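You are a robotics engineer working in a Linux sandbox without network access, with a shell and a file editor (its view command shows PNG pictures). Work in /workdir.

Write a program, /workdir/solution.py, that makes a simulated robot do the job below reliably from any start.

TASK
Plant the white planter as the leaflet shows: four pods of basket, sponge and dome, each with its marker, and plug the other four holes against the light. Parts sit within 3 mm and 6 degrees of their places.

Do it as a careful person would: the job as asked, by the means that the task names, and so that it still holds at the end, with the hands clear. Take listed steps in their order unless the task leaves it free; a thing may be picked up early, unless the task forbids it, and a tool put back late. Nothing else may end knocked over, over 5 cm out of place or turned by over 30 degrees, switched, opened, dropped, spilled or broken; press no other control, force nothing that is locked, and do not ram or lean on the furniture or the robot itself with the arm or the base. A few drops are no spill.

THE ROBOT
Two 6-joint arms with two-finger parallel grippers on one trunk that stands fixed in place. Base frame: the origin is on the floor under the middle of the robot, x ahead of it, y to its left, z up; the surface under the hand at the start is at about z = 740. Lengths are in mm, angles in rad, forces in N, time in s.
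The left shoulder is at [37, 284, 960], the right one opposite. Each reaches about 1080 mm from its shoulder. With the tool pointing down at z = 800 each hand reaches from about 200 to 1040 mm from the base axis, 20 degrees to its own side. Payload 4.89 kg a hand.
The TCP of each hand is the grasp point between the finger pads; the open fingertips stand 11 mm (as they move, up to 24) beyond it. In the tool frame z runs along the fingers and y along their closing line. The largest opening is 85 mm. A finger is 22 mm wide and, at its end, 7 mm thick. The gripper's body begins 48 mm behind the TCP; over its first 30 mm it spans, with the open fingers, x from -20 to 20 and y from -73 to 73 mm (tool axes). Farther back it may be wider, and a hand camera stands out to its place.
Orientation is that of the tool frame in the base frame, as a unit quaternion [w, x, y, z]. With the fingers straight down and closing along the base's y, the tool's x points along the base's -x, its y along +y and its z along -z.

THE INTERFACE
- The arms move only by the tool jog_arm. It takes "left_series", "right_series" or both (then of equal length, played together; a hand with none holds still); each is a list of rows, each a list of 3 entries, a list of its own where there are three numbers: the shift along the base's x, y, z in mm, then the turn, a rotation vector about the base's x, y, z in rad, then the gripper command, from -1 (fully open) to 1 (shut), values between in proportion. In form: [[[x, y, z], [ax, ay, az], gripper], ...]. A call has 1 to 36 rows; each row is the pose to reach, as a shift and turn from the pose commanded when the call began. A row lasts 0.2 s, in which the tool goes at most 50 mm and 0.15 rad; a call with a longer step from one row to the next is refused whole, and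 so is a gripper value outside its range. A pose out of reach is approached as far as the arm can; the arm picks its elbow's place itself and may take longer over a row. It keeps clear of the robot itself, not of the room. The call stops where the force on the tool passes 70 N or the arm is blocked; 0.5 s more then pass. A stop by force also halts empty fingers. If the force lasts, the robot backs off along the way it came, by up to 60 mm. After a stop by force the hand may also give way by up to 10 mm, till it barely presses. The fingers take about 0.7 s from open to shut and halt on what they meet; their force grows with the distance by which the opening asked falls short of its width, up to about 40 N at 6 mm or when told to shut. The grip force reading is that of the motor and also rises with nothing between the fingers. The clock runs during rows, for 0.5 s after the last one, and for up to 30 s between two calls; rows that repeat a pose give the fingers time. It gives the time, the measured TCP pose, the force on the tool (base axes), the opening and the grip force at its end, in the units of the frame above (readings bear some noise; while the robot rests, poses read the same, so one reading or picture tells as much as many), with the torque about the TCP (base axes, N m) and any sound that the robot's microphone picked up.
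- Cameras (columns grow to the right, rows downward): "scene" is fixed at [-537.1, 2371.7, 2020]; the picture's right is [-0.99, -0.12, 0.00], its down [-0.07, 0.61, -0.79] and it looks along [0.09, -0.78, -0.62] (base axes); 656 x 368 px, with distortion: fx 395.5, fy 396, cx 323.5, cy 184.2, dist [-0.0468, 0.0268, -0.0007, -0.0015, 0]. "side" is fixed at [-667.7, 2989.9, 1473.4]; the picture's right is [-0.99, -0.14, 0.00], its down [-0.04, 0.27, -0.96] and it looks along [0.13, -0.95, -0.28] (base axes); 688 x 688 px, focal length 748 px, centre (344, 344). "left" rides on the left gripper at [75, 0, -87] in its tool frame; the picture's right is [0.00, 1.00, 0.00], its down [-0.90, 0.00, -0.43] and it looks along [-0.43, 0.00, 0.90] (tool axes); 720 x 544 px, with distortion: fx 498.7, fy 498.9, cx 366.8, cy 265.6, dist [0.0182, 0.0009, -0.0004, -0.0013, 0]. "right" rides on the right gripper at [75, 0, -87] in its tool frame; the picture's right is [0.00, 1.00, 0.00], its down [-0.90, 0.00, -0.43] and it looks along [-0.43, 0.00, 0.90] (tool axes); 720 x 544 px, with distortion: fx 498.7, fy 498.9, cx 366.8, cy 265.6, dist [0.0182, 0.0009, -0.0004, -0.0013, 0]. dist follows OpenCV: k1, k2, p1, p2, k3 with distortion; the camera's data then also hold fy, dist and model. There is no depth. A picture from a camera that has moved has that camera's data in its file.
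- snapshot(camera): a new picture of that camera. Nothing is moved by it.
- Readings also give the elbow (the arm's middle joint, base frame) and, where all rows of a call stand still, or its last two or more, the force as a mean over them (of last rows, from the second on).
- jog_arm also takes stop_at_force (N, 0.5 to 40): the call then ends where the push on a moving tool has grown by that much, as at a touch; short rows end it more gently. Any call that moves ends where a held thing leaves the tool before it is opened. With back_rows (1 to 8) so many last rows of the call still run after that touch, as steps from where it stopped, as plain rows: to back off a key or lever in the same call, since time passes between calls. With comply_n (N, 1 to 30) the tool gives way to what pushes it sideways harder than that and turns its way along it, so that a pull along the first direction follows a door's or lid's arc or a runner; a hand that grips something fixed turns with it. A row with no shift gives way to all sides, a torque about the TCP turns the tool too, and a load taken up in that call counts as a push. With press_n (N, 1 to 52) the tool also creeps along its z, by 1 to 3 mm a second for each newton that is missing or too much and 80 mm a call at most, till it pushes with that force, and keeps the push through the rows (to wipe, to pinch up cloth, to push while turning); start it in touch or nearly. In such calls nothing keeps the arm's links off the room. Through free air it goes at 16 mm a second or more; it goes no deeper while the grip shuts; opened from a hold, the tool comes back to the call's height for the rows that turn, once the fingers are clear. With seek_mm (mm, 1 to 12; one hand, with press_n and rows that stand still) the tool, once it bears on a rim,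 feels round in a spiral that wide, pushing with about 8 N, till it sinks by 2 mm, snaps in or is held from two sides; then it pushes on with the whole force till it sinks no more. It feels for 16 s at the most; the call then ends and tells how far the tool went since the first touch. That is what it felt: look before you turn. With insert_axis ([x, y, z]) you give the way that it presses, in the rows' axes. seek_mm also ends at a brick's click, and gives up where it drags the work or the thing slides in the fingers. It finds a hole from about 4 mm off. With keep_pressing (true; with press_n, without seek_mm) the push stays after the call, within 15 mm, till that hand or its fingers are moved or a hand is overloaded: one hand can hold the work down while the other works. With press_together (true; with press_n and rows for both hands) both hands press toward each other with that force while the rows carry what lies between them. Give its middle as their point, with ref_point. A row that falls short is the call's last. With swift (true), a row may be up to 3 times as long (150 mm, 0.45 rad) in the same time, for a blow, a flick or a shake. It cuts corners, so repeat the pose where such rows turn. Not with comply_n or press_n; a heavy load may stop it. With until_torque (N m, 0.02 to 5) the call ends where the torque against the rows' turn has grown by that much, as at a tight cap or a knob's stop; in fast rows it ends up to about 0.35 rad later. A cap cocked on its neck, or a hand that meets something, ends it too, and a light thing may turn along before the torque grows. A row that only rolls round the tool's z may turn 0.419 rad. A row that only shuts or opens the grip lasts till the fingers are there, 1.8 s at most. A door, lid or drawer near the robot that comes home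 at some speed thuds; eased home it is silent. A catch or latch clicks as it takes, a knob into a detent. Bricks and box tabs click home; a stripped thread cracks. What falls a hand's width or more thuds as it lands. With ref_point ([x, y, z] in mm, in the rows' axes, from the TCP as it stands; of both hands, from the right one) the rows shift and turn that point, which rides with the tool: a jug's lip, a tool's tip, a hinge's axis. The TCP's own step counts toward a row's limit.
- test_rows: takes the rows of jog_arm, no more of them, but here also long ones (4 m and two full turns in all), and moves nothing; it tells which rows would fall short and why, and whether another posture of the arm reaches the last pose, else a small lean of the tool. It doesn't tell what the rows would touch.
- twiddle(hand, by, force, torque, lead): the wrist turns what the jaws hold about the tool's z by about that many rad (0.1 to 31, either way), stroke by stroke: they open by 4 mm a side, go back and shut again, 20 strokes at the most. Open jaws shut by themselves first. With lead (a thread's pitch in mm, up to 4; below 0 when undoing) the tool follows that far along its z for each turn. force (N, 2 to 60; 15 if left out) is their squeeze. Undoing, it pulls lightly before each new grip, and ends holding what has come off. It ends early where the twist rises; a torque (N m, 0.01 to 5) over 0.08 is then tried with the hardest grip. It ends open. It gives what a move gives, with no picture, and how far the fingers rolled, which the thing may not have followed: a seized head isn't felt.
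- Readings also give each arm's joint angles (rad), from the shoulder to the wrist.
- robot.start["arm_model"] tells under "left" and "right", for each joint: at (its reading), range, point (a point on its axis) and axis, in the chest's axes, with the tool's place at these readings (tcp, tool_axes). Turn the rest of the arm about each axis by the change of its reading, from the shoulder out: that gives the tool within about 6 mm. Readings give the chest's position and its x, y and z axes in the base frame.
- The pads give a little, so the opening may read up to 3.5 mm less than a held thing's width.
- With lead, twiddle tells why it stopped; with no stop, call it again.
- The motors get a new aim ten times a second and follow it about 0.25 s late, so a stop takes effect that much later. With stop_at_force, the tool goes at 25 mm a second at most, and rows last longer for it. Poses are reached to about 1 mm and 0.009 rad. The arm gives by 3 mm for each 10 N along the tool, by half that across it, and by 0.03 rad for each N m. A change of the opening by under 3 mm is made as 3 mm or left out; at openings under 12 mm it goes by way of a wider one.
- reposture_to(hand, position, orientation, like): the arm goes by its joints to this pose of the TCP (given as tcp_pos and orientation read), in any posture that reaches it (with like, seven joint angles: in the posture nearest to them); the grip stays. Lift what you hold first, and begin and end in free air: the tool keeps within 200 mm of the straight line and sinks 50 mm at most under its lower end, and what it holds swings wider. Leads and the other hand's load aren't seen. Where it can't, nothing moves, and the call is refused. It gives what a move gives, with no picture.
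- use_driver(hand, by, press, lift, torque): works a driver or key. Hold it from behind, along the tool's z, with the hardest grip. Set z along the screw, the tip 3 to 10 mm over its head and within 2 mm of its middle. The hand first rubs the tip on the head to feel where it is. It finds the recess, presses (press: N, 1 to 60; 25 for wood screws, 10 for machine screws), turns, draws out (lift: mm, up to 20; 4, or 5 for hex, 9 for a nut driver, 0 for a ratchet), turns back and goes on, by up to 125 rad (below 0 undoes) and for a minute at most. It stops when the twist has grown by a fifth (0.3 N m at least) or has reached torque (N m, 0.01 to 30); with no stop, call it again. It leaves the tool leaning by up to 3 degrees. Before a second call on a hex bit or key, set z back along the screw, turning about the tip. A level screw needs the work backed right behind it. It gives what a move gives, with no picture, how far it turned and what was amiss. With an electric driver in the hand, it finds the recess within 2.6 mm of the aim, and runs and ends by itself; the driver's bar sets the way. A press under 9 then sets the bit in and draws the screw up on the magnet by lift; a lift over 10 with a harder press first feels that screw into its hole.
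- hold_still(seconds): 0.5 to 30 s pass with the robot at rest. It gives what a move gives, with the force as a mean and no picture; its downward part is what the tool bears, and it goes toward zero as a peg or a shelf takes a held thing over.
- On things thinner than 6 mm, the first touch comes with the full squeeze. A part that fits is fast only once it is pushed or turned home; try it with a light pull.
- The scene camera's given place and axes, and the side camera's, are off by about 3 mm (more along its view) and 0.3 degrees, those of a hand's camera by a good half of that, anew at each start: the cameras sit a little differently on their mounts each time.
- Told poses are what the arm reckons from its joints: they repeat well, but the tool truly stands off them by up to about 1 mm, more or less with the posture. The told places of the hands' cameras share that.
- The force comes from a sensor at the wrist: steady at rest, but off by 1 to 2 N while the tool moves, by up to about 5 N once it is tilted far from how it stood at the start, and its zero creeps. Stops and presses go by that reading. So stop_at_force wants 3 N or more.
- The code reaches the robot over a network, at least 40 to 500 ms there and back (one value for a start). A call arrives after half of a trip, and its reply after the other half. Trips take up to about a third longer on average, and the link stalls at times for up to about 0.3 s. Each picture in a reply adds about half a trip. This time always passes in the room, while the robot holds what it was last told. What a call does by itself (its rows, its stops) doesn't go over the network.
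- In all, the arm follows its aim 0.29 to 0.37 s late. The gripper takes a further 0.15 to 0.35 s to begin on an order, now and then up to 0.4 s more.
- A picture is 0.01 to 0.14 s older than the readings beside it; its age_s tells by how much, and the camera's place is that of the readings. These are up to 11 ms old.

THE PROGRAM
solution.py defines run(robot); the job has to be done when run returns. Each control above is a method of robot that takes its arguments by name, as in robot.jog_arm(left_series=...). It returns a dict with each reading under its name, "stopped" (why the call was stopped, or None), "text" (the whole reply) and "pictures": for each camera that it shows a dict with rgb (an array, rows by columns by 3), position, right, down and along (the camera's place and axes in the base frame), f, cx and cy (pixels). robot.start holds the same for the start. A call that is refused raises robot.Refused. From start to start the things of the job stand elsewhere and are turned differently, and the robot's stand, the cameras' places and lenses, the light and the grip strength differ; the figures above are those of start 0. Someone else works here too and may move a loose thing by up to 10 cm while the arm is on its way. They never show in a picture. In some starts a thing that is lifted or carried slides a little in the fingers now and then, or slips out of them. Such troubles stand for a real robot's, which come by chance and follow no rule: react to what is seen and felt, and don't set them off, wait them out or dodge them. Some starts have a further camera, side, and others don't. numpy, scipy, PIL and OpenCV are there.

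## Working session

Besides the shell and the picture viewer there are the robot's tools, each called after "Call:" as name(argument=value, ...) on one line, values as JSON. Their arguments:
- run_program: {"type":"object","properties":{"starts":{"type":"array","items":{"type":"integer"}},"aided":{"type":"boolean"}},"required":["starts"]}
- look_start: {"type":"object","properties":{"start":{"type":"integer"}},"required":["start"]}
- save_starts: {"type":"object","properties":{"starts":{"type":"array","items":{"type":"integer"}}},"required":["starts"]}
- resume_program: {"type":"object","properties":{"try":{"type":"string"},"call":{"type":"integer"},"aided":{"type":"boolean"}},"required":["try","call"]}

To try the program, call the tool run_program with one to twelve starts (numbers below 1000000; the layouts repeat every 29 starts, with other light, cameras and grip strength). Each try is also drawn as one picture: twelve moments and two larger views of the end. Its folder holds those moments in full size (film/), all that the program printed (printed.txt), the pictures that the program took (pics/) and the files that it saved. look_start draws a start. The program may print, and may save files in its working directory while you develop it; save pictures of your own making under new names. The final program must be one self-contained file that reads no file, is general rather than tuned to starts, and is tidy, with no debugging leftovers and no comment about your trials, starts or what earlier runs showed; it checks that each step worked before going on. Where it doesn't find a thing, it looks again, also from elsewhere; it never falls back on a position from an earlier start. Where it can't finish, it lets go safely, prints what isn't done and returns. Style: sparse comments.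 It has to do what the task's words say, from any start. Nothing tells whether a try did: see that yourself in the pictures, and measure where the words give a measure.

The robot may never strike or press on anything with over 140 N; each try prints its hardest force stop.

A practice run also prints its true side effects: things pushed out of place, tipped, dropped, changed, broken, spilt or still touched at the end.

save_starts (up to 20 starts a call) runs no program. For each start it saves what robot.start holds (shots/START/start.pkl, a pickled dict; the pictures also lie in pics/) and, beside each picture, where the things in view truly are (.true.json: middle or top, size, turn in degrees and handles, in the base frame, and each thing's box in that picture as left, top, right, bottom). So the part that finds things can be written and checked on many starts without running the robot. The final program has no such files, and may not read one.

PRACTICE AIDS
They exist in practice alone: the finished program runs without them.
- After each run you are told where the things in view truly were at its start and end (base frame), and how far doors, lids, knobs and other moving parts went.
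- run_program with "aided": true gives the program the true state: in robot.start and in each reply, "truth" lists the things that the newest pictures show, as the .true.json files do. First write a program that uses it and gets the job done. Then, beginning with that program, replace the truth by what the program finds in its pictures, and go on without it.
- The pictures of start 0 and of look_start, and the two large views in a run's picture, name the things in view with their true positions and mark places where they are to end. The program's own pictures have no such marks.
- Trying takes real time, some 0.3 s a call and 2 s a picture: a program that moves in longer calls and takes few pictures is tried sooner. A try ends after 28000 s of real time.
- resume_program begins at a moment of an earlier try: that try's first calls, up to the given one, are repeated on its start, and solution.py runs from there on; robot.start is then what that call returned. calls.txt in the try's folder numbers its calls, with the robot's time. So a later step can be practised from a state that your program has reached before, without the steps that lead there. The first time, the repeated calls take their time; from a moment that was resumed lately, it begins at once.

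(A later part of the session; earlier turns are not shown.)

```bash
cd /workdir; cat src/e_parts.py
```

```text
# ---------------------------------------------------------------- parts

# profile: convex pieces as (radius, height) about the part's middle; plate: the fin or flag as (half width, from, to);
# seat: height of the middle once in place; hue: a marker's colour as (pale, green).
Kind = namedtuple("Kind", "name half profile plate seat hue")
BASKET = Kind("basket", 24, [[(10.25, -24), (14.75, 21.5)], [(20.75, 21.5), (20.75, 24)]], None, DECK - 21.5, None)
SPONGE = Kind("sponge", 19, [[(8, -19), (11.75, 19)]], None, DECK - 25, None)
DOME = Kind("dome", 16, [[(12.3, -16), (12.3, -9.7)], [(19.5, -9.7), (19.5, -8.5)],
                         [(16.5, -8.5), (16.2, 5), (14, 11.5), (7.5, 15.2), (1, 16)]], None, DECK + 12, None)
PLUG = Kind("plug", 10, [[(13.5, -10), (13.5, -2.6)], [(19.4, -2.6), (19.4, -1)]], (12.5, -1, 9.5), DECK + 3.5, None)
MARKERS = [Kind(name + " marker", 43, [[(1.5, -43), (3.25, -36), (3.25, -15)], [(5.5, -15), (5.5, -12.5)],
                                       [(2.5, -12.5), (2.5, 22)]], (14, 22, 43), DECK + 15, hue)
           for name, hue in (("basil", (-0.28, 0.95)), ("dill", (-1.0, 0.76)), ("thyme", (0.62, -0.82)),
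                             ("mint", (-1.25, 0.19)))]
ROUND = (BASKET, DOME, PLUG)
KINDS = {kind.name: kind for kind in (BASKET, SPONGE, DOME, PLUG, *MARKERS)}
RING = circle(28)


def pieces_of(kind, cut):
    """The convex pieces of a part as point sets, without what lies below the cut."""
    pieces = []
    for piece in kind.profile:
        radii, heights = np.transpose(piece)
        if heights[-1] > cut:
            heights_left = np.unique(np.maximum(heights, cut))
            pieces.append(np.vstack([RING * np.interp(h, heights, radii) + h * Z for h in heights_left]))
    if kind.plate:
        half, low, high = kind.plate
        arch = [[half * x, side, low + (high - low) * y] for x, y, _ in circle(16)[:9] for side in (-1.2, 1.2)]
        pieces.append(np.array(arch) if kind is PLUG else box_corners((-half, -1.5, low), (half, 1.5, high)))
    return pieces


def corner_distance(a, b):
    """The signed distance from a square corner, given those from its two faces."""
    return np.hypot(np.maximum(a, 0), np.maximum(b, 0)) + np.minimum(np.maximum(a, b), 0)


class Part:
    """A part's middle p and its axes R; cut is the height up to which it is sunk in a hole."""

    def __init__(self, kind, p, R, cut=-99.0):
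        self.kind, self.p, self.R, self.cut = kind, np.array(p, float), R, cut
        self.pieces = pieces_of(kind, cut)
        self.misfit = 0.0

    def moved(self, p, R):
        other = copy.copy(self)
        other.p, other.R = p, R
        return other

    @property
    def axis(self):
        return self.R[:, 2]

    @property
    def tilt(self):
        return angle(self.axis, Z)

    def points(self):
        return self.p + np.vstack(self.pieces) @ self.R.T

    def distance(self, points):
        height = (points - self.p) @ self.axis
        radius = np.sqrt(np.maximum(((points - self.p) ** 2).sum(axis=-1) - height ** 2, 0))
        plate = [[(self.kind.plate[0], h) for h in self.kind.plate[1:]]] if self.kind.plate else []
        result = np.inf
        for piece in self.kind.profile + plate:
            radii, heights = np.transpose(piece)
            beyond = np.maximum(heights[0] - height, height - heights[-1])
            result = np.minimum(result, corner_distance(radius - np.interp(height, heights, radii), beyond))
        return result


def nearest_hue(pale, green):
    """The number of the marker colour that is closest, and how much of it there is."""
    hues = np.array([marker.hue for marker in MARKERS], np.float32)
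    along = np.stack([pale, green], axis=-1) @ unit(hues).T.astype(np.float32)
    nearest = along.argmax(axis=-1)
    return nearest, along.max(axis=-1) / np.linalg.norm(hues, axis=1)[nearest]


def read_rings(views, planter):
    """Which slot has the ring of which marker's colour."""
    points = placed(np.vstack([slot + 6.7 * RING for slot in SLOTS]), planter)
    samples = np.array([[sample(view.seen(image), view.project(points)) for image in (view.pale, view.green)]
                        for view in views])
    colours = known_mean(samples.reshape(len(views), 2, len(SLOTS), -1), (0, 3), 0).T
    ringed = np.argsort(-np.linalg.norm(colours - np.median(colours, axis=0), axis=1))[:4]
    hues = unit([marker.hue for marker in MARKERS])
    order = max(itertools.permutations(ringed), key=lambda slots: (unit(colours[list(slots)]) * hues).sum())
    return {marker.name: int(slot) for marker, slot in zip(MARKERS, order)}


def colour_of(view, marker):
    nearest, strength = nearest_hue(view.pale, view.green)
    return ramp(strength, 0.32, 0.62) * (nearest == MARKERS.index(marker))


def against_wood(view, kind):
    """How much each pixel looks like this kind of part rather than like wood."""
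    if kind.hue:
        unlike_shade = ramp(view.bright - view.paler / 2, -0.85, -0.5) if kind.hue[0] < -0.5 else 1
        return colour_of(view, kind) * unlike_shade
    if kind is SPONGE:
        peat = ramp(view.paler - 1.5 * view.green, 0.08, 0.26) * ramp(-view.bright, 0.15, 0.5)
        return np.maximum(peat, ramp(-view.bright, 1.2, 1.7) * ramp(view.green, 0.12, 0.04))
    if kind is PLUG:
        return np.maximum(ramp(view.paler, 0.12, 0.36), ramp(-view.bright, 1.3, 1.8))
    return ramp(view.paler, 0.12, 0.36) if kind is BASKET else ramp(view.paler, 0.1, 0.3)


def against_deck(view, kind, bare):
    """The same for a marker or a sponge against the grey deck, of which the bare pixels are given."""
    pale, green = (image - surrounding(image, bare) for image in (view.pale, view.green))
    if kind.hue:
        return colour_of(view, kind) * ramp(np.hypot(pale, green), 0.25, 0.45)
    return ramp(-pale, 0.1, 0.24) * (green < 0.05)


class Patch:
    """The piece of a view around one part, in which outlines are drawn and compared."""

    def __init__(self, view, image, part, size):
        self.view, self.size = view, size
        self.mm = 2 * (np.hypot(part.kind.half, 20) + 12) / size
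        self.scale = norm(part.p - view.at) / view.focal[0] / self.mm
        self.origin = view.project(part.p) - size / 2 / self.scale
        warp = np.column_stack([np.eye(2), -self.origin]) * self.scale
        target = cv2.warpAffine(image, warp, (size, size), borderValue=np.nan)
        self.known, self.target = np.isfinite(target).astype(np.float32), np.nan_to_num(target)
        if part.kind is BASKET:
            slot = cv2.getStructuringElement(cv2.MORPH_ELLIPSE, (int(5 / self.mm) * 2 + 1,) * 2)
            self.target = cv2.morphologyEx(self.target, cv2.MORPH_CLOSE, slot)

    def draw(self, part):
        mask = np.zeros((self.size, self.size), np.float32)
        pixels = ((self.view.project(part.points()) - self.origin) * self.scale).astype(np.float32)
        start = 0
        for piece in part.pieces:
            hull = cv2.convexHull(pixels[start:start + len(piece)])[:, 0]
            hull -= 0.4 * np.sign(hull - hull.mean(axis=0))
            cv2.fillConvexPoly(mask, (hull * 16).round().astype(np.int32), 1.0, shift=4)
            start += len(piece)
        return mask * self.known


def misfit(patches, part):
    """0 where the outline matches the pictures, 1 where it covers nothing like the part."""
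    wrong = area = 0
    for patch in patches:
        drawn = patch.draw(part)
        near = cv2.dilate(drawn, np.ones((int(4 / patch.mm) * 2 + 1,) * 2, np.uint8))
        wrong += (abs(drawn - patch.target) * near).sum() * patch.mm ** 2
        area += drawn.sum() * patch.mm ** 2
    return wrong / area if area > 60 else 1.0


def unexplained(patches, part):
    return sum((patch.draw(part) * (1 - 2 * patch.target)).sum() * patch.mm ** 2 for patch in patches)


def shifted(part, step):
    return part.moved(part.p + step[:3], Rotation.from_rotvec(step[3:]).as_matrix() @ part.R)


def free_moves(part):
    """Unit steps (shift, rotation) in all the ways that change a part's outline."""
    lever = 1 / max(part.kind.half, 20)
    turns = part.R.T[:3 if part.kind.hue else 2] * lever * np.array([[1], [1], [3]])[:3 if part.kind.hue else 2]
    return np.vstack([np.eye(6)[:3], np.column_stack([0 * turns, turns])])


def fit_outline(patches, part, moves, blurs, stiffness=0.0):
    """Gauss-Newton steps along the given moves; stiffness pulls each of them back to the start."""
    gone = np.zeros(len(moves))
    stiffness = np.eye(len(moves)) * stiffness
    for width in blurs:
        step = max(0.6 * width, 0.5)
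        trials = [(shifted(part, move * step), shifted(part, -move * step)) for move in moves]
        normal, pull = stiffness + 0.02 * np.eye(len(moves)), -stiffness @ gone
        for patch in patches:
            def soft(image):
                return cv2.GaussianBlur(image, (0, 0), max(width / patch.mm, 0.9)).ravel() * patch.mm
            slopes = np.array([soft(patch.draw(a) - patch.draw(b)) for a, b in trials]) / (2 * step)
            normal = normal + width * slopes @ slopes.T
            pull = pull + width * slopes @ soft(patch.target * patch.known - patch.draw(part))
        change = np.linalg.solve(normal + 0.02 * np.diag(np.diag(normal)), pull)
        change *= min(1, 3 * width / max(norm(change), 1e-9))
        part, gone = shifted(part, change @ moves), gone + change
    return part


def pointing(axis, side=None):
    x = across(axis)[0] if side is None else unit(side - axis * (side @ axis))
    return np.column_stack([x, np.cross(axis, x), axis])


def poses_to_try(kind, spot):
    """A part turned every way, each with the bulk of it at the spot."""
    bulk = {"basket": 7, "sponge": 2, "dome": 0, "plug": -3}.get(kind.name, 14)
    model = Part(kind, spot, np.eye(3))
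    for tilt, count in ((0, 1), (30, 6), (58, 10), (86, 24 if kind.hue else 14), (110, 10), (145, 5), (180, 1)):
        for azimuth in np.arange(count) * 360 / count:
            axis = leaning(azimuth, tilt)
            yield model.moved(spot - bulk * axis, pointing(axis, heading(azimuth + 90)))


def fin_direction(views, plug):
    """The plug turned so that its x runs along the edges that show on its disc."""
    u, v = np.meshgrid(*[np.arange(-17, 17.1, 0.5)] * 2)
    points = plug.p + np.dstack([u, v, np.ones_like(u)]) @ plug.R.T
    doubled = 0
    for view in views:
        down, right = np.gradient(blur(sample(view.seen(view.light), view.project(points)), 1.5))
        doubled += np.nansum((right + 1j * down) ** 2 * (np.hypot(u, v) < 12.5))
    return plug.moved(plug.p, plug.R @ turn(Z, np.degrees(np.angle(doubled)) / 2 + 90))


def flange_of(kind):
    """The radius and the height of a round part's flange."""
    return np.mean(kind.profile[1], axis=0)


class Rims:
    """Tells how well the circular rims of a round part lie on the edges in some views.

    A guess is the middle of the part's flange followed by 20 times its axis."""

    def __init__(self, views, kind, masks=None):
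        self.views, self.kind = views, kind
        self.radius, self.height = flange_of(kind)
        masks = list(zip(views, masks or [~view.hidden for view in views]))
        self.edges = {width: [self.edge_field(view, mask, width) for view, mask in masks] for width in (2.2, 1.2)}

    @staticmethod
    def edge_field(view, mask, width):
        """Each pixel's edge strength and doubled direction within the mask, as the two parts of a complex number."""
        weight = mask + np.float32(1e-6)
        slopes = [np.gradient(blur(image * weight, width) / blur(weight, width)) for image in (view.light, view.pale)]
        doubled = sum((right + 1j * down) ** 2 for down, right in slopes) + 1e-12
        doubled *= np.sqrt(np.minimum(np.sqrt(abs(doubled)) * width / 0.05, 1)) / abs(doubled)
        return view.seen(doubled.real, ~mask), view.seen(doubled.imag, ~mask)

    def busiest(self, spots, count):
        """The spots around which the views show the most edges."""
        density = []
        for view, field in zip(self.views, self.edges[2.2]):
            strength = np.hypot(*field)
            mean = blur(np.nan_to_num(strength) ** 4, 20) / (blur(np.isfinite(strength) * np.float32(1), 20) + 0.05)
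            density.append(sample(mean, view.project(spots)))
        return spots[np.argsort(-known_mean(np.sqrt(density), 0, 0))[:count]]

    def ring(self, middles, axes, radius, width):
        u = unit(np.cross(axes, [0.3, 0.9, 0.1]))
        points = middles[:, None] + radius * circle(32)[:, :2] @ np.stack([u, np.cross(axes, u)], axis=1)
        scores = []
        for view, (real, imaginary) in zip(self.views, self.edges[width]):
            pixels = view.project(points)
            chords = (np.roll(pixels, 1, axis=1) - np.roll(pixels, -1, axis=1)) @ [1, 1j] + 1e-6
            normals = -chords ** 2 / abs(chords) / abs(chords).mean(axis=1, keepdims=True)
            agreement = sample(real, pixels) * normals.real + sample(imaginary, pixels) * normals.imag
            scores.append(np.where(np.isnan(agreement), 0.3 * abs(normals), agreement).mean(axis=1))
        return np.array(scores)

    def score(self, guesses, width=1.2):
        middles, axes = guesses[:, :3], unit(guesses[:, 3:])
        (spigot, foot), below = self.kind.profile[0][0], 0.4
        if self.kind is not BASKET:
            below = self.ring(middles + (foot - self.height) * axes, axes, spigot, width)
        if self.kind is PLUG:
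            below = np.where([((view.at - middles) * axes).sum(axis=1) < 0 for view in self.views], below, 0.4)
        return (0.7 * self.ring(middles, axes, self.radius, width) + 0.3 * below).mean(axis=0)

    def guess(self, part):
        return np.r_[part.p + self.height * part.axis, 20 * part.axis]

    def refined(self, guess):
        """The part that fits best near this guess, and its score."""
        for width in (2.2, 1.2):
            guess, score = climb(lambda some: self.score(some, width), guess, [0.45 * width] * 6, rounds=4, tries=80)
        axis = unit(guess[3:])
        part = Part(self.kind, guess[:3] - self.height * axis, pointing(axis))
        return fin_direction(self.views, part) if self.kind is PLUG else part, score


def edge_share(views, part, others, play, foot=None):
    """The share of the part's outline, beyond the foot, that shows as an edge, the part being off by play at most."""
    steps = np.arange(-3.6, 3.7, 0.4)
    shifts = play * np.vstack([np.zeros(3), 0.5 * circle(6), circle(12)])
    hits = []
    for view in views:
        mask = view.outlines([part]).astype(np.float32)
        border = (mask > cv2.erode(mask, np.ones((3, 3)))) & (True if foot is None else ~view.outline(foot))
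        outward = -unit(np.dstack(np.gradient(blur(mask, 1.5)))[border][:, ::-1])
        scale = view.focal[0] / norm(part.p - view.at)
        lines = np.argwhere(border)[:, None, ::-1] + outward[:, None] * steps[:, None] * scale
        hidden = view.outlines([other for other in others if norm(other.p - view.at) < norm(part.p - view.at)], grow=2)
        if len(lines):
            slope = np.linalg.norm([np.gradient(sample(view.seen(image, hidden), lines), steps, axis=1)
                                    for image in (view.light, view.pale, view.green)], axis=0)
            expected = outward @ (view.project(part.p + shifts) - view.project(part.p)).T / scale
            peaks = (slope >= ndimage.maximum_filter1d(slope, 7)) & (slope > np.maximum(0.04, 0.3 * slope.max(1)[:, None]))
            found = (peaks[..., None] & (abs(steps[:, None] - expected[:, None]) < 1.0)).any(axis=1)
            hits += list(found[np.isfinite(slope).all(axis=1)])
    return np.mean(hits, axis=0).max() if len(hits) > 40 else 0.0


def peat_tint(views, mouth):
    """How much browner than a basket's flange the inside of its mouth is."""
    colours = []
    for points in (mouth + 17.5 * RING, np.vstack([mouth - 4 * Z + radius * RING for radius in (3, 5, 7)])):
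        red, green, blue = np.log(2 + known_mean(np.array(
            [[sample(view.seen(view.rgb[..., i]), view.project(points)) for i in range(3)] for view in views]), (0, 2)))
        colours.append(red - blue - 1.5 * (2 * green - red - blue))
    return colours[1] - colours[0]


def spots_of(views, images, levels, size):
    """Places, the plainest first, at which all views show something of about this size."""
    volume = []
    for z in levels:
        points = np.dstack([GROUND, np.full(GROUND.shape[:2], z)])
        values = np.array([sample(image, view.project(points)) for view, image in zip(views, images)])
        agreed = np.nansum(values, axis=0) / np.maximum(np.isfinite(values).sum(axis=0) + 0.3, 2.3)
        volume.append(blur(agreed.astype(np.float32) ** 2, size / CELL))
    volume = np.array(volume)
    peaks = np.argwhere((volume == ndimage.maximum_filter(volume, (9, 5, 5))) & (volume > 0.25))
    return [np.r_[GROUND[i, j], levels[k]] for k, i, j in sorted(peaks, key=lambda peak: -volume[tuple(peak)])]


def thickened(image, size):
    return cv2.dilate(np.nan_to_num(image), np.ones((size, size))) + 0 * image


def kind_by_brightness(views, images, spot):
    """Baskets are lighter than the wood, plugs darker, domes about as light."""
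    shown = np.concatenate([view.bright[view.outline(spot + 19 * RING) & (np.nan_to_num(image) > 0.8)]
                            for view, image in zip(views, images)] + [[0]])
    return PLUG if np.median(shown) < -0.45 else BASKET if np.percentile(shown, 80) > 0.38 else DOME


def parts_distance(points, parts, reach):
    """The distance to the nearest part, as far as that is under reach."""
    flat = np.reshape(points, (-1, 3))
    result = np.full(len(flat), float(reach))
    for part in parts:
        near = ((flat - part.p) ** 2).sum(axis=1) < (reach + part.kind.half + 10) ** 2
        if near.any():
            result[near] = np.minimum(result[near], part.distance(flat[near]))
    return result.reshape(np.shape(points)[:-1])
```

```bash
cd /workdir; cat src/f_room.py
```

```text
# ---------------------------------------------------------------- the room as the robot knows it

def block_distance(local, block):
    """The signed distance from a block's sides, for points in the frame of its fixture."""
    return corner_distance(abs(local[..., 0] - block.u) - block.half_u + block.corner,
                           abs(local[..., 1]) - block.half_v + block.corner) - block.corner


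class Room:
    """Where the table, the planter, the boards, the leaflet and the parts are."""

    def __init__(self, views, planter):
        self.planter, self.table = planter, find_table(views)
        self.loose, self.set, self.decoys, self.boards = [], set(), [], {}
        behind = (GROUND[..., 0] > planter[0] + 120) & (GROUND[..., 0] < self.table[:, 0].max())
        self.leaflet = find_leaflet(views, [view.outline(self.planter_corners()) for view in views],
                                    behind & (abs(GROUND[..., 1] - planter[1]) < 250))
        for side in (1, -1):
            self.find_board(views, side)

    def find_board(self, views, side):
        blocks = BASKET_BOARD if side > 0 else DOME_BOARD
        pose, contrast = find_board(views, [self.cover(view) for view in views], blocks,
                                    (GROUND[..., 1] - self.planter[1]) * side > 120)
        if contrast > 0.35 or side not in self.boards:
            self.boards[side] = blocks, pose

    def align_marker_rack(self):
        """The markers that stand in the rack show its place better than its own ends do."""
        blocks, pose = self.boards[-1]
        slots = placed(grid([75], [-108, -36, 36, 108], 0), pose)[:, :2]
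        offsets = [min(part.p[:2] - slots, key=norm) for part in self.loose if part.kind.hue and part.tilt < 5]
        offsets = [offset for offset in offsets if norm(offset) < 30]
        if len(offsets) > 1:
            self.boards[-1] = blocks, pose + np.r_[np.median(offsets, axis=0), 0]

    def deck_middle(self):
        return np.array([*self.planter[:2], DECK])

    def refit_planter(self, views, reaches, doubt):
        """Corrects the planter's pose; gives how many of its edges fit."""
        covered = [view.outlines(self.parts() + ([view.arm.carried(*view.tool)] if view.arm.held else []), grow=5)
                   for view in views]
        pose, count = fit_planter(views, self.planter, reaches, covered=covered, doubt=doubt)
        if count >= 20:
            self.planter = pose
        return count

    def on_deck(self, part):
        return bool(self.level(part.p) == DECK and part.p[2] > DECK - 30)

    def seated(self, kind, site):
        """The part as it stands when it is in its place."""
        p = placed((SLOTS if kind.hue else HOLES)[[site]], self.planter)[0]
        floor = DECK + 2.5 * (kind in (SPONGE, DOME))
        return Part(kind, [p[0], p[1], kind.seat], turn(Z, self.planter[2]), floor - kind.seat)

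    def site_of(self, part, sites):
        """The one of the sites in which the part already sits as it should, or None."""
        for site in sites:
            seated = self.seated(part.kind, site)
            askew = angle(part.R[:, 0], seated.R[:, 0]) if part.kind.plate else 0
            if norm(part.p - seated.p) < 2.8 and part.tilt < 5 and min(askew, 180 - askew) < 4:
                return site
        return None

    def in_place(self, views, kind, site):
        """Whether the views show such a part in the site."""
        part = self.seated(kind, site)
        mouth = np.array([*part.p[:2], DECK + 2.5])
        if kind is SPONGE:
            self._dbg = round(peat_tint(views, mouth), 2)
            return peat_tint(views, mouth) > 0.2 and self.in_place(views, BASKET, site)
        others = [other for other in self.parts() if norm((other.p - part.p)[:2]) > 5]
        foot = mouth + 23.5 * RING if kind is DOME else mouth + 10 * RING if kind.hue else None
        share = edge_share(views, part, others, 1.5 if foot is None else 2.4, foot)
        self._dbg = round(share, 2)
        return share > (0.78 if kind is DOME else 0.68)

    def parts(self, but=None):
        in_place = [self.seated(KINDS[name], site) for name, site in sorted(self.set) if name != SPONGE.name]
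        return [part for part in self.loose if part is not but] + in_place

    def planter_corners(self):
        return placed(np.vstack([rounded_box(158.5, 76, 32, z, 12)[0] for z in (TABLE, RIM)]), self.planter)

    def leaflet_corners(self):
        ends = [-LEAFLET_HALF_WIDTH, LEAFLET_HALF_WIDTH]
        return placed(np.vstack([leaflet_face(ends, TABLE), leaflet_face(ends, LEAFLET_TOP),
                                 grid(ends, [LEAFLET_HALF_DEPTH], TABLE)]), self.leaflet)

    def cover(self, view):
        """The pixels that show the planter, the leaflet or what lies beyond the table."""
        return (view.outline(self.planter_corners(), grow=3) | view.outline(self.leaflet_corners(), grow=6)
                | ~view.outline(self.table))

    def discs(self, view, centres, radius):
        return np.any([view.outline(placed(centre + radius * RING, self.planter)) for centre in centres], axis=0)

    def bare_deck(self, view, others):
        """The pixels that should show nothing but the plain grey of the deck."""
        deck = view.outline(placed(rounded_box(152, 69.5, 28, DECK, 12)[0], self.planter))
        return deck & ~(view.hidden | view.outlines(others, grow=4) | self.discs(view, HOLES, HOLE_RADIUS + 1.5)
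                        | self.discs(view, SLOTS, RING_RADIUS + 1.5))

    def evidence(self, view, kind, others=(), high=False):
        """How much each pixel speaks for such a part, NaN where that can't be told; high: above the deck."""
        image, hidden, taken = against_wood(view, kind), self.cover(view), view.outlines(others, grow=2)
        if not high or kind in ROUND:
            return view.seen(image, hidden | taken)
        bare = self.bare_deck(view, others)
        image = np.where(hidden, against_deck(view, kind, bare), image)
        if kind.hue:
            return view.seen(image, self.discs(view, SLOTS, RING_RADIUS + 1.5) | taken & (image < 0.5))
        return view.seen(image, hidden & ~bare | taken)

    def blocks(self):
        return [([PLANTER], self.planter)] + list(self.boards.values())

    def level(self, points, margin=0.0):
        """The height of what lies under these points, the fixtures grown by the margin."""
        level = np.full(np.shape(points)[:-1], TABLE)
        for blocks, pose in self.blocks():
            local = within(points, pose)
            for block in blocks:
                level = np.where(block_distance(local, block) < margin, np.maximum(level, block.top), level)
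        return level

    def leeway(self, kind, middles):
        """How far a part with this middle may dip below the deck, into its holes."""
        apart = np.linalg.norm(middles[..., None, :2] - placed(HOLES, self.planter)[:, :2], axis=-1).min(axis=-1)
        return np.where(apart < 14, 47 if kind is BASKET else 11, 9 * (apart < 30))

    def unsupported(self, part):
        """By how much the part would hover over, or be sunk into, what it stands on."""
        points = part.points()
        sunk = (self.level(points, -4) - points[:, 2]).max() - self.leeway(part.kind, part.p)
        return max(sunk, (points[:, 2] - self.level(points, 4)).min(), 0)

    def leaflet_distance(self, points):
        u, v, z = np.moveaxis(within(points, self.leaflet), -1, 0)
        face = ((z - TABLE) * LEAFLET_SLOPE - LEAFLET_HALF_DEPTH - v) / np.hypot(1, LEAFLET_SLOPE)
        return corner_distance(abs(u) - LEAFLET_HALF_WIDTH, np.maximum(face, z - LEAFLET_TOP)) - 8

    def planter_distance(self, points):
        side, z = block_distance(within(points, self.planter), PLANTER), points[..., 2]
        return np.minimum(corner_distance(side, z - DECK), corner_distance(abs(side + 2) - 2, z - RIM))

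    def distance(self, points, parts):
        """How far the points are from everything that the arm must not touch."""
        x, y, z = np.moveaxis(points, -1, 0)
        gaps = [z - TABLE, y - self.table[:, 1].min() - 10, corner_distance(np.hypot(x, y) - 130, z - 1100),
                self.leaflet_distance(points), self.planter_distance(points)]
        for blocks, pose in self.boards.values():
            local = within(points, pose)
            gaps += [corner_distance(block_distance(local, block) - 1.5, z - block.top) for block in blocks]
        return np.minimum(np.min(gaps, axis=0), parts_distance(points, parts, 110))

    def standing(self, kind, spot):
        """The ways in which a part could stand upright at the spot: on a surface or sunk in a rack."""
        for level in {float(self.level(spot, margin)) for margin in (-6, 6)}:
            in_rack = BOARD < level < DECK
            if kind.hue and level > BOARD:
                yield from (Part(kind, [*spot[:2], level + 15], turn(Z, yaw), -15) for yaw in (-90, -45, 0, 45))
            elif not kind.hue:
                yield Part(kind, [*spot[:2], level + kind.half], np.eye(3))
                if in_rack and kind in (BASKET, SPONGE):
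                    yield Part(kind, [*spot[:2], BOARD + kind.half], np.eye(3), level - BOARD - kind.half)
        for site in range(len(HOLES) * (kind is not SPONGE)):
            if norm((self.seated(kind, site).p - spot)[:2]) < 10:
                yield self.seated(kind, site)

    def lying(self, kind, spot):
        """The ways in which a marker could lie flat across the spot."""
        model, levels = Part(kind, spot, np.eye(3)), {float(self.level(spot, margin)) for margin in (-6, 6)}
        for level, azimuth, along in itertools.product(levels, range(0, 360, 12), (-30, -10, 10, 30)):
            axis = leaning(azimuth, 94)
            yield model.moved(np.r_[(spot - along * axis)[:2], level + 4.8], pointing(axis, heading(azimuth + 90)))

    def fit_part(self, views, images, kind, spot, tries=6):
        """The resting pose near the spot that fits the pictures best; upright unless they speak against it."""
        guesses = list(poses_to_try(kind, spot))
        coarse = [Patch(view, image, guesses[0], 64) for view, image in zip(views, images)]
        guesses.sort(key=lambda guess: unexplained(coarse, guess))
        distinct = []
        for guess in guesses:
            if len(distinct) < tries and all(angle(guess.axis, other.axis) > 40 for other in distinct):
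                distinct.append(guess)
        flat = sorted(self.lying(kind, spot), key=lambda guess: unexplained(coarse, guess))[:4] if kind.hue else []

        def cost(part, patches):
            area = sum(patch.draw(part).sum() * patch.mm ** 2 for patch in patches)
            doubt = 0.025 + 0.015 * max(self.unsupported(part) - 2, 0) if part.tilt > 0.01 else 0
            doubt += 0.06 * (0.01 < part.tilt < 12) - 0.06 * (abs(part.tilt - 94) < 0.01)
            return unexplained(patches, part) + doubt * area

        def improved(part, patches, blurs, resting):
            slides = np.eye(6)[[0, 1, 5] if kind.hue else [0, 1]] * [1, 1, 1, 1, 1, 0.15 if part.tilt < 45 else 0.03]
            return fit_outline(patches, part, slides if resting else free_moves(part), blurs)

        fits = []
        for resting, group in ((True, list(self.standing(kind, spot)) + flat), (False, distinct + flat[:1])):
            group = [improved(guess, coarse, (3, 3, 2, 2, 1.5, 1.5), resting) for guess in group]
            fits += [(fit, resting) for fit in sorted(group, key=lambda fit: cost(fit, coarse))[:2]]
        centre = min((fit for fit, _ in fits), key=lambda fit: cost(fit, coarse))
        fine = [Patch(view, image, centre, 128) for view, image in zip(views, images)]
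        part = min((improved(fit, fine, (1.2, 0.8, 0.8), resting) for fit, resting in fits),
                   key=lambda fit: cost(fit, fine))
        part.misfit = misfit(fine, part)
        hovering = (part.points()[:, 2] - self.level(part.points())).min()
        if abs(hovering) < 2 and part.cut == -99:
            part.p[2] -= hovering
        if kind.hue and part.R[1, 0] > 0:
            part.R = part.R @ turn(Z, 180)
        return fin_direction(views, part) if kind is PLUG else part

    def rim_guesses(self, rims, spots, pivot, axes, count):
        """The most promising guesses, unlike each other, of a part whose axis is at these spots at the pivot's height."""
        radii, heights = np.vstack(rims.kind.profile).T
        low, high, found = self.level(spots, -18), self.level(spots, 18 + abs(pivot)), []
        for some in np.array_split(axes, min(len(axes), len(axes) * len(spots) // 10000 + 1)):
            upward = some[:, 2:]
            lowest = spots[:, 2] + ((heights - pivot) * upward - radii * np.sqrt(1 - upward ** 2)).min(axis=1)[:, None]
            leeway = self.leeway(rims.kind, spots - pivot * some[:, None])
            axis, spot = np.nonzero((lowest > low - 3 - leeway) & (lowest < high + 6))
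            if len(spot):
                guesses = np.column_stack([spots[spot] + (rims.height - pivot) * some[axis], 20 * some[axis]])
                found.append(np.column_stack([rims.score(guesses, 2.2), guesses]))
        found = np.vstack([np.zeros((0, 7)), *found])
        guesses = found[np.argsort(-found[:, 0])[:20000], 1:]
        for _ in range(count):
            if len(guesses):
                yield guesses[0]
                guesses = guesses[np.linalg.norm(guesses - guesses[0], axis=1) > 8]

    def fit_rims(self, rims, guesses, patches=(), others=()):
        """The part whose rims fit best, and whose outline fits the patches or, without any, the views' edges."""
        def cost(fit):
            part, score = fit
            if patches:
                part.misfit = misfit(patches, part)
            else:
                part.dbg = round(score, 2)
                part.misfit = 1.2 - (score + edge_share(rims.views, part, others, 0.5)) * 0.6
            return 2 * part.misfit - score + 0.03 * max(self.unsupported(part) - 1.5, 0)
        return min((rims.refined(guess) for guess in guesses), key=cost)[0]

    def fit_closely(self, views, images, part):
        """The pose of a part that the views show from near by.

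        The outline of a dome or a plug is nearly round and leaves its axis in doubt; its rims settle that."""
        kind, others, rims_alone = part.kind, self.parts(but=part), part.kind in ROUND and self.on_deck(part)
        if not rims_alone:
            part = self.fit_part(views, images, kind, part.p)
            if kind not in (DOME, PLUG):
                return part
        rims = Rims(views, kind)
        patches = [] if rims_alone else [Patch(view, image, part, 128) for view, image in zip(views, images)]
        pivot = rims.height * rims_alone
        spots = part.p + pivot * part.axis + np.vstack([np.zeros(3), 2 * sphere(8), 4 * sphere(20)])
        guesses = [rims.guess(part), *self.rim_guesses(rims, spots, pivot, sphere(900), 20)]
        best = self.fit_rims(rims, guesses, patches, others)
        if patches and part.tilt < 0.01 and best.tilt < 4.5 and norm(best.p - part.p) < 3:
            return part
        if best.tilt < 4.5 and abs(best.p[2] - kind.seat) < 2:
            return best.moved(np.r_[rims.guess(best)[:2], kind.seat], pointing(Z, best.R[:, 0]))
        return best

    def follow(self, view, part):
        """The part as a last look before the grasp shows it."""
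        patch = [Patch(view, self.evidence(view, part.kind, self.parts(but=part)), part, 128)]
        seen = fit_outline(patch, part, np.eye(6)[:2], (2, 1.2, 0.8, 0.8), stiffness=1.0)
        if misfit(patch, seen) > 0.7 or norm(seen.p - part.p) > 5:
            raise Setback(f"the {part.kind.name} is no longer where it was")
        return seen

    def find_by_rims(self, views, kind, around):
        """Against the deck and its holes, only its rims give a round part away."""
        others = self.parts()
        rims = Rims(views, kind, [self.bare_deck(view, others) for view in views])
        levels = np.arange(1.5, 50 if kind is BASKET else 30, 3.75)
        spots = placed(np.vstack([grid(np.arange(-148, 149, 4), np.arange(-68, 69, 4), DECK + z) for z in levels]),
                       self.planter)
        spots = rims.busiest(spots[np.linalg.norm((spots - around)[:, :2], axis=1) < 130], 3500)
        guesses = list(self.rim_guesses(rims, spots, rims.height, np.vstack([Z, sphere(140)[1:-1], -Z]), 24))
        if guesses:
            part = self.fit_rims(rims, guesses, others=others)
            if part.misfit < 0.5 and not self.refuted(part):
                self.loose.append(part)

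    def refuted(self, part):
        """Whether close looks have twice shown that what seemed such a part here is none."""
        return sum(decoy.kind is part.kind and norm(decoy.p - part.p) < 25 for decoy in self.decoys) > 1

    def lacking(self, kind):
        return self.left_of(kind) - len(self.loose_of(kind))

    def missing(self):
        return [kind for kind in KINDS.values() if self.lacking(kind) > 0]

    def find_parts(self, views, kinds, high=False):
        """Adds the loose parts of these kinds that their colours give away, on the table or, if high, on the deck."""
        floor = DECK if high else TABLE
        for family in (*zip(MARKERS), *[ROUND] * (not high), [SPONGE]):
            look = DOME if family is ROUND else family[0]
            if not any(kind in kinds for kind in family):
                continue
            images = [self.evidence(view, look, self.parts(), high) for view in views]
            if look.hue:
                spots = spots_of(views, [thickened(image, 9) for image in images], floor + np.r_[3, 20:90:15], 5)
            else:
                spots = spots_of(views, images, floor + np.r_[6:60:10], 7)
            for spot in spots[:6 * len(family)]:
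                if parts_distance(spot, self.parts(), 60) < 6 or high and self.level(spot) < DECK:
                    continue
                kind = family[0] if len(family) == 1 else kind_by_brightness(views, images, spot)
                part = self.fit_part(views, images, kind, spot, tries=4)
                if (kind in kinds and part.misfit < 0.6 and parts_distance(part.p, self.parts(), 60) > 4
                        and (part.cut > -99 or self.unsupported(part) < 9) and not self.refuted(part)):
                    self.loose.append(part)
        for kind in kinds:
            for surplus in sorted(self.loose_of(kind), key=lambda part: part.misfit)[self.left_of(kind):]:
                self.loose.remove(surplus)

    def loose_of(self, kind):
        return [part for part in self.loose if part.kind is kind]

    def left_of(self, kind):
        """How many parts of this kind are not yet in place."""
        return (1 if kind.hue else 4) - sum(name == kind.name for name, _ in self.set)
```

```bash
cd /workdir; cat src/g_plan.py
```

```text
# ---------------------------------------------------------------- ways, viewpoints and grasps

JOINT_RADII = [66, 66, 72, 60, 78]
MAX_TOOL_TILT = 63.0


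def hand_spheres(opening):
    """The gripper and its camera as spheres (x, y, z, radius) in the tool's frame."""
    inner, tip, link = opening / 2, finger_reach(opening), min(73, opening / 2 + 45)
    widths = (-11, -5.5, 0, 5.5, 11)
    half = [(x, y, tip - back, 0) for x in widths for y in (inner, inner + 7) for back in (0, 7, 16, 26, 36)]
    half += [(x, inner + 14.5, tip - back, 0) for x in widths for back in (7, 18, 30)]
    half += [(0, inner + 13, tip - 44, 15), (0, inner + 20, tip - 58, 19), (0, link - 19, -58, 24), (0, 22, -68, 24)]
    middle = [(0, 0, -104, 44), (0, 0, -140, 44), (0, 0, -180, 50), (52, 0, -97, 34), (76, 0, -95, 34)]
    return np.vstack([half, np.multiply(half, [1, -1, 1, 1]), middle])


def clearance(room, arm, poses, opening, parts, held=None):
    """For each pose, the least distance of the arm, and of what it holds, from everything else."""
    hand = hand_spheres(opening)
    if held is not None:
        hand = np.vstack([hand, np.pad(held.points()[::2], ((0, 0), (0, 1)))])
    points = np.array([np.vstack([p + hand[:, :3] @ R.T, arm.posture(p, R).joints]) for p, R in poses])
    off = points - arm.rest * [1, -1, 1]
    other_arm = corner_distance(np.hypot(off[..., 0], off[..., 1]) - 95, -25 - off[..., 2])
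    return (np.minimum(room.distance(points, parts), other_arm) - np.r_[hand[:, 3], JOINT_RADII]).min(axis=1)


def route(room, arm, p, R):
    """Poses that lead there, straight or over the top of things; None if there is no such way."""
    parts, start, goal = room.parts(), (arm.p, arm.R), (p, R)
    step = 45 if arm.held is None else 32

    def gaps(poses):
        return clearance(room, arm, poses, arm.opening, parts, arm.held)

    def fine(a, b, need):
        poses = arm.way(*a, *b, step=18)
        return all(arm.reaches(*pose) for pose in poses[1:]) and (gaps(poses) >= need(np.array([q for q, _ in poses]))).all()

    first, last = gaps([start, goal])
    if fine(start, goal, lambda q: np.minimum(24, np.minimum(first + 0.2 * np.linalg.norm(q - arm.p, axis=1),
                                                             last + 0.2 * np.linalg.norm(q - p, axis=1)) - 2)):
        return arm.way(*start, *goal, step)
    for back, height in itertools.product((0, 70, 150), (830, 870, 910, 950, 1000, 1060, 1130)):
        up, over = (((q - back * unit((q - arm.base) * [1, 1, 0])) * [1, 1, 0] + max(q[2], height) * Z, axes)
                    for q, axes in (start, goal))
        if (min(gaps([up, over])) >= 22 and fine(start, up, lambda q: min(first, 10) - 3)
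                and fine(over, goal, lambda q: min(last, 10) - 3) and fine(up, over, lambda q: 20)):
            legs = [arm.way(*a, *b, size) for a, b, size in ((start, up, 30), (up, over, step), (over, goal, 28))
                    if norm(a[0] - b[0]) + 100 * norm(a[1] - b[1]) > 0.5]
            return [pose for leg in legs for pose in leg + leg[-1:]][:-1]
    return None


def sight_gap(room, eye, target, parts):
    """How far the line of sight through the target, down to the table, keeps from what would hide or back it."""
    level = DECK if target[2] > DECK - 30 and room.level(target) == DECK else TABLE
    end = eye + (target - eye) * (eye[2] - level) / max(eye[2] - target[2], 1)
    line = np.linspace(eye, end, 40)
    gap = np.minimum(room.leaflet_distance(line), parts_distance(line, parts, 70)).min()
    if level == TABLE:
        edge = min((end - room.table.min(axis=0))[:2].min(), (room.table.max(axis=0) - end)[:2].min())
        gap = min(gap, room.planter_distance(line).min(), edge)
    return gap


def viewpoints(room, arm, target, tilt, distance, azimuth=None, earlier=(), parts=None):
    """Tool poses for a look at the target, the best first: as near the wishes as may be, unlike earlier views."""
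    now, options = arm.posture(arm.p, arm.R).twist, []
    for turned, lean, scale in itertools.product(range(0, 360, 20), (1, 0.7, 0.4, 0), (1, 1.3, 1.7)):
        toward = leaning(turned, tilt * lean)
        p, R = arm.viewpoint(target, toward, distance * scale, turned - 180, above=7)
        if arm.reaches(p, R):
            twist = arm.posture(p, R).twist
            cost = 3 * (1 - lean) + 2.5 * (scale - 1) + abs(twist - now) / 200 + (twist / 130) ** 2
            cost += sum(max(0, 1.3 * tilt - angle(toward, view.at - target)) / (0.3 * tilt) for view in earlier)
            if azimuth is not None:
                cost += angle(heading(turned), heading(azimuth)) / 15
            if parts is not None:
                cost += np.clip(28 - sight_gap(room, target + toward * distance * scale, target, parts), 0, 45) / 9
            options.append((cost, p, R))
    for _, p, R in sorted(options, key=lambda option: option[0]):
        if clearance(room, arm, [(p, R)], arm.opening, room.parts())[0] > 26:
            yield p, R


# piece: the one that is gripped; height: where on the axis; depth: how far the fingertips should reach past that;
# asks: the openings that are asked in turn until the grip bites; fits: whether the part can be set in its place so.
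# The thin dome may crack when the fingers close on it, so they are set to its width and pushed down over it.
Grip = namedtuple("Grip", "piece height width depth asks flat fits")
GRIPS = {"basket": [Grip(1, 22.75, 41.5, 9, [36], False, True), Grip(1, 22.8, 41.5, 0.5, [36], False, True),
                    Grip(0, -14, 23, 8, [19], False, False)],
         "sponge": [Grip(0, 14, 23.5, 9, [20], False, True), Grip(0, -10, 19, 8, [15.5], False, False)],
         "dome": [Grip(2, 1.5, 32.55, 7, [], False, True), Grip(1, -9, 39, 7, [37.4, 44, 36.6, 44, 35.8], False, False)],
         "plug": [Grip(2, 6, 3, 4.9, [0], True, True), Grip(1, -2.5, 39.5, 6, [35], False, False),
                  Grip(0, -7.5, 27, 2.8, [23], False, False)],
         "marker": [Grip(3, 34, 3, 9, [0], True, True), Grip(2, 8, 5, 4, [0], False, True)]}
MAX_DROP = {"basket": 17, "sponge": 30, "dome": 2, "plug": 2, "marker": 16}
Plan = namedtuple("Plan", "cost grip p R opening site")
Placing = namedtuple("Placing", "cost site p R")


def family(kind):
    return kind.name.split()[-1]


@functools.cache
def grasps(name):
    """The tool poses, in the part's frame, at which the pads meet nothing but the gripped piece."""
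    pieces, found = pieces_of(KINDS[name], -99), []
    for grip in GRIPS[family(KINDS[name])]:
        rest = np.vstack([np.zeros((0, 3))] + [piece for i, piece in enumerate(pieces) if i != grip.piece])
        tip = finger_reach(grip.width)
        for azimuth, lean in itertools.product((0, 180) if grip.flat else range(0, 360, 15), range(-180, 180, 10)):
            R = tool_axes(-leaning(azimuth, lean), heading(azimuth + 90))
            for aside, share in itertools.product((0, -5, 5, -8, 8), (1, 0.7, 0.45)):
                p = grip.height * Z - R @ [aside, 0, tip - share * grip.depth]
                x, y, z = ((rest - p) @ R).T
                if not ((abs(y) > grip.width / 2 - 0.5) & (abs(x) < 13) & (z < tip + 2) | (z < -44)).any():
                    cost = 2 * (1 - share) + (aside / 7) ** 2 + (not grip.fits) + 2 * (grip.width == 5)
                    cost += 14 * (grip.depth < 1)
                    found.append((cost, grip, lean, p, R))
    return found


def in_hand(part, p, R):
    """The part in the frame of a tool at this pose."""
    return Part(part.kind, (part.p - p) @ R, R.T @ part.R)


def release_opening(grip):
    return max(grip.width + 9, 16)


def plan_placing(room, arm, held, grip, sites, parts):
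    """The best tool pose for letting the held part go in one of the sites, or None."""
    kind, options = held.kind, []
    hand = hand_spheres(release_opening(grip))
    lowest = ((hand[:, :3] - held.p) @ held.axis - hand[:, 3]).min()
    least = max(0, RIM + 1 - (kind.seat + lowest))
    drops = np.arange(least, MAX_DROP[family(kind)] + 0.1, 5 if kind.hue and not grip.flat else 99)
    if angle(held.axis, -Z) > MAX_TOOL_TILT:
        return None
    for site, yaw, drop in itertools.product(sites, (0, 180) if grip.flat else range(0, 360, 15), drops):
        seated = room.seated(kind, site)
        R = turn(Z, yaw) @ seated.R @ held.R.T
        p = seated.p + drop * Z - R @ held.p
        if arm.reaches(p, R) and arm.reaches(p + 70 * Z, R):
            cost = drop / (8 if kind.hue else 25) + (arm.posture(p, R).twist / 110) ** 2
            cost += 3 * (bool(kind.hue) and grip.flat and yaw == 180) + (R[:, 2] @ unit(arm.base - p) + 0.5) * 0.6
            options.append(Placing(cost, site, p, R))
    for option in sorted(options, key=lambda option: option.cost):
        p, R = option.p, option.R
        gaps = clearance(room, arm, [(p, R), (p + 30 * Z, R), (p - 45 * R[:, 2], R)], release_opening(grip), parts)
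        if gaps[0] > 0.5 and min(gaps[1:]) > 9:
            return option
    return None


def plan_grasp(room, arm, part, sites, tries):
    """The best way to take the part so that it can be set in a site or, failing that, laid down better."""
    parts, placings, best, options = room.parts(but=part), {}, None, []
    whim = np.random.default_rng(tries).normal(size=3) * min(tries, 3) / 2
    if not part.kind.plate and part.tilt > 1:
        part = part.moved(part.p, pointing(part.axis, Z))
    for cost, grip, lean, p, R in grasps(part.kind.name):
        p, R = part.p + part.R @ p, part.R @ R
        tilt = np.degrees(np.arccos(np.clip(-R[2, 2], -1, 1)))
        if tilt < (MAX_TOOL_TILT - 8 if grip.asks else 23):
            direct = grip.fits and abs(lean) < MAX_TOOL_TILT
            cost += (tilt / (45 if grip.asks else 20)) ** 2 + 3 * R[2, 1] ** 2
            cost += (lean / 45) ** 2 if direct else 9 + abs(lean) / 30 + 4 * (part.kind is PLUG and abs(lean) > 130)
            options.append((cost + 0.25 * (1 + R[0, 0]) + whim @ (R[:, 0] + R[:, 2]), grip, lean, p, R, direct))
    for cost, grip, lean, p, R, direct in sorted(options, key=lambda option: option[0]):
        if best and cost > best.cost - 0.2:
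            break
        back = p - 40 * R[:, 2]
        if not (arm.reaches(p, R) and arm.reaches(back, R) and arm.reaches(p + 55 * Z, R)):
            continue
        cost += 0.3 * (arm.posture(p, R).twist / 110) ** 2
        site = None
        if direct:
            held = in_hand(part, p, R)
            key = (grip.height, lean, round(held.p[0]), round(held.p[2]), grip.flat and held.R[0, 0] > 0)
            if key not in placings:
                placings[key] = plan_placing(room, arm, held, grip, sites, parts)
            cost, site = (cost + placings[key].cost, placings[key].site) if placings[key] else (cost + 9, None)
        openings = ((0, max(grip.width + 15, 24)), (0.8, max(grip.width + 9, 14))) if grip.asks else ((0, grip.width),)
        for extra, opening in openings:
            if best and cost + extra > best.cost:
                break
            lower = finger_reach(grip.width) - finger_reach(opening)
            gaps = clearance(room, arm, [(p + (lower - d) * R[:, 2], R) for d in (0, 8, 20, 40)], opening, parts)
            total = cost + extra + max(0, 5 - gaps.min()) ** 2 / 5
            if gaps.min() > 0.2 and gaps[-1] > 5 and (best is None or total < best.cost):
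                touch = 1.5 * (grip.depth <= 4 and gaps[0] < 2)
                best = Plan(total, grip, p - touch * Z, R, opening, site)
    return best


def inspection_poses(room, arm, then, R):
    """Tool places, the best first, at which the camera sees the held part against bare wood."""
    parts, options = room.parts(), []
    for dx, dy, z in itertools.product(range(-160, 161, 40), range(-160, 161, 40), (TABLE + 105, TABLE + 165)):
        p = np.array([arm.p[0] + dx, arm.p[1] + dy, z - (R @ arm.held.p)[2]])
        part = arm.carried(p, R)
        if arm.reaches(p, R) and room.level(part.p) < DECK:
            gap = sight_gap(room, p + R @ CAMERA_AT, part.p, parts)
            options.append(((norm(p - arm.p) + norm(then - p)) / 150 + max(0, 55 - gap) / 14, p))
    for _, p in sorted(options, key=lambda option: option[0]):
        if clearance(room, arm, [(p, R)], arm.opening, parts, arm.held)[0] > 24:
            yield p, R


def resting_poses(room, arm, attempt):
    """Tool poses, the best first, for laying the held part in the open, upright or so that it is easier to take."""
    parts, kind = room.parts(), arm.held.kind
    near, wall, _ = room.table.min(axis=0)
    spots = grid(np.arange(near + 70, room.planter[0] + 130, 25), arm.sign * np.arange(0, 520, 25), 0)
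    spots = spots[spots[:, 1] > wall + 190]
    spots[:, 2] = room.level(spots)
    space = np.minimum(parts_distance(spots + 15 * Z, parts, 110), room.leaflet_distance(spots + 60 * Z) / 1.5)
    space = np.minimum(space, room.planter_distance(spots + 60 * Z) / 1.5)
    spot_costs = np.where((room.level(spots, 32) == room.level(spots, -32)) & (space > 40) & (spots[:, 2] <= BOARD),
                          np.linalg.norm(spots - arm.p, axis=1) / 300 + (110 - np.minimum(space, 110)) / 30, np.inf)
    options = []
    for pitch, yaw in itertools.product(np.arange(-60, 61, 4), range(-120, 121, 30)):
        R = turn(Z, yaw) @ turn(Y, pitch) @ upright_tool()
        part = arm.carried(np.zeros(3), R)
        if part.tilt < 3 and not kind.hue:
            cost = 0
        else:
            cost = 3 + {DOME.name: part.tilt / 20, PLUG.name: part.tilt / 7}.get(kind.name, abs(part.tilt - 82) / 8)
            cost += angle(part.axis * [1, 1, 0], heading(arm.sign * (95, 50, -70)[attempt % 3])) / 35
        hand = hand_spheres(arm.opening)
        lowest = min(part.points()[:, 2].min() - 0.8, (hand[:, :3] @ R[2] - hand[:, 3]).min() - 2.5)
        if part.points()[:, 2].min() - lowest < 12:
            cost += (part.points()[:, 2].min() - lowest) / 5 + (yaw / 150) ** 2
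            options += [(cost + spot_costs[i], spots[i] - [part.p[0], part.p[1], lowest], R)
                        for i in np.argsort(spot_costs)[:40]]
    for cost, p, R in sorted(options, key=lambda option: option[0]):
        if np.isfinite(cost) and arm.reaches(p, R) and arm.reaches(p + 50 * Z, R):
            gaps = clearance(room, arm, [(p, R), (p + 20 * Z, R)], arm.opening + 14, parts)
            if gaps[0] > 1 and gaps[1] > 12:
                yield p, R
```

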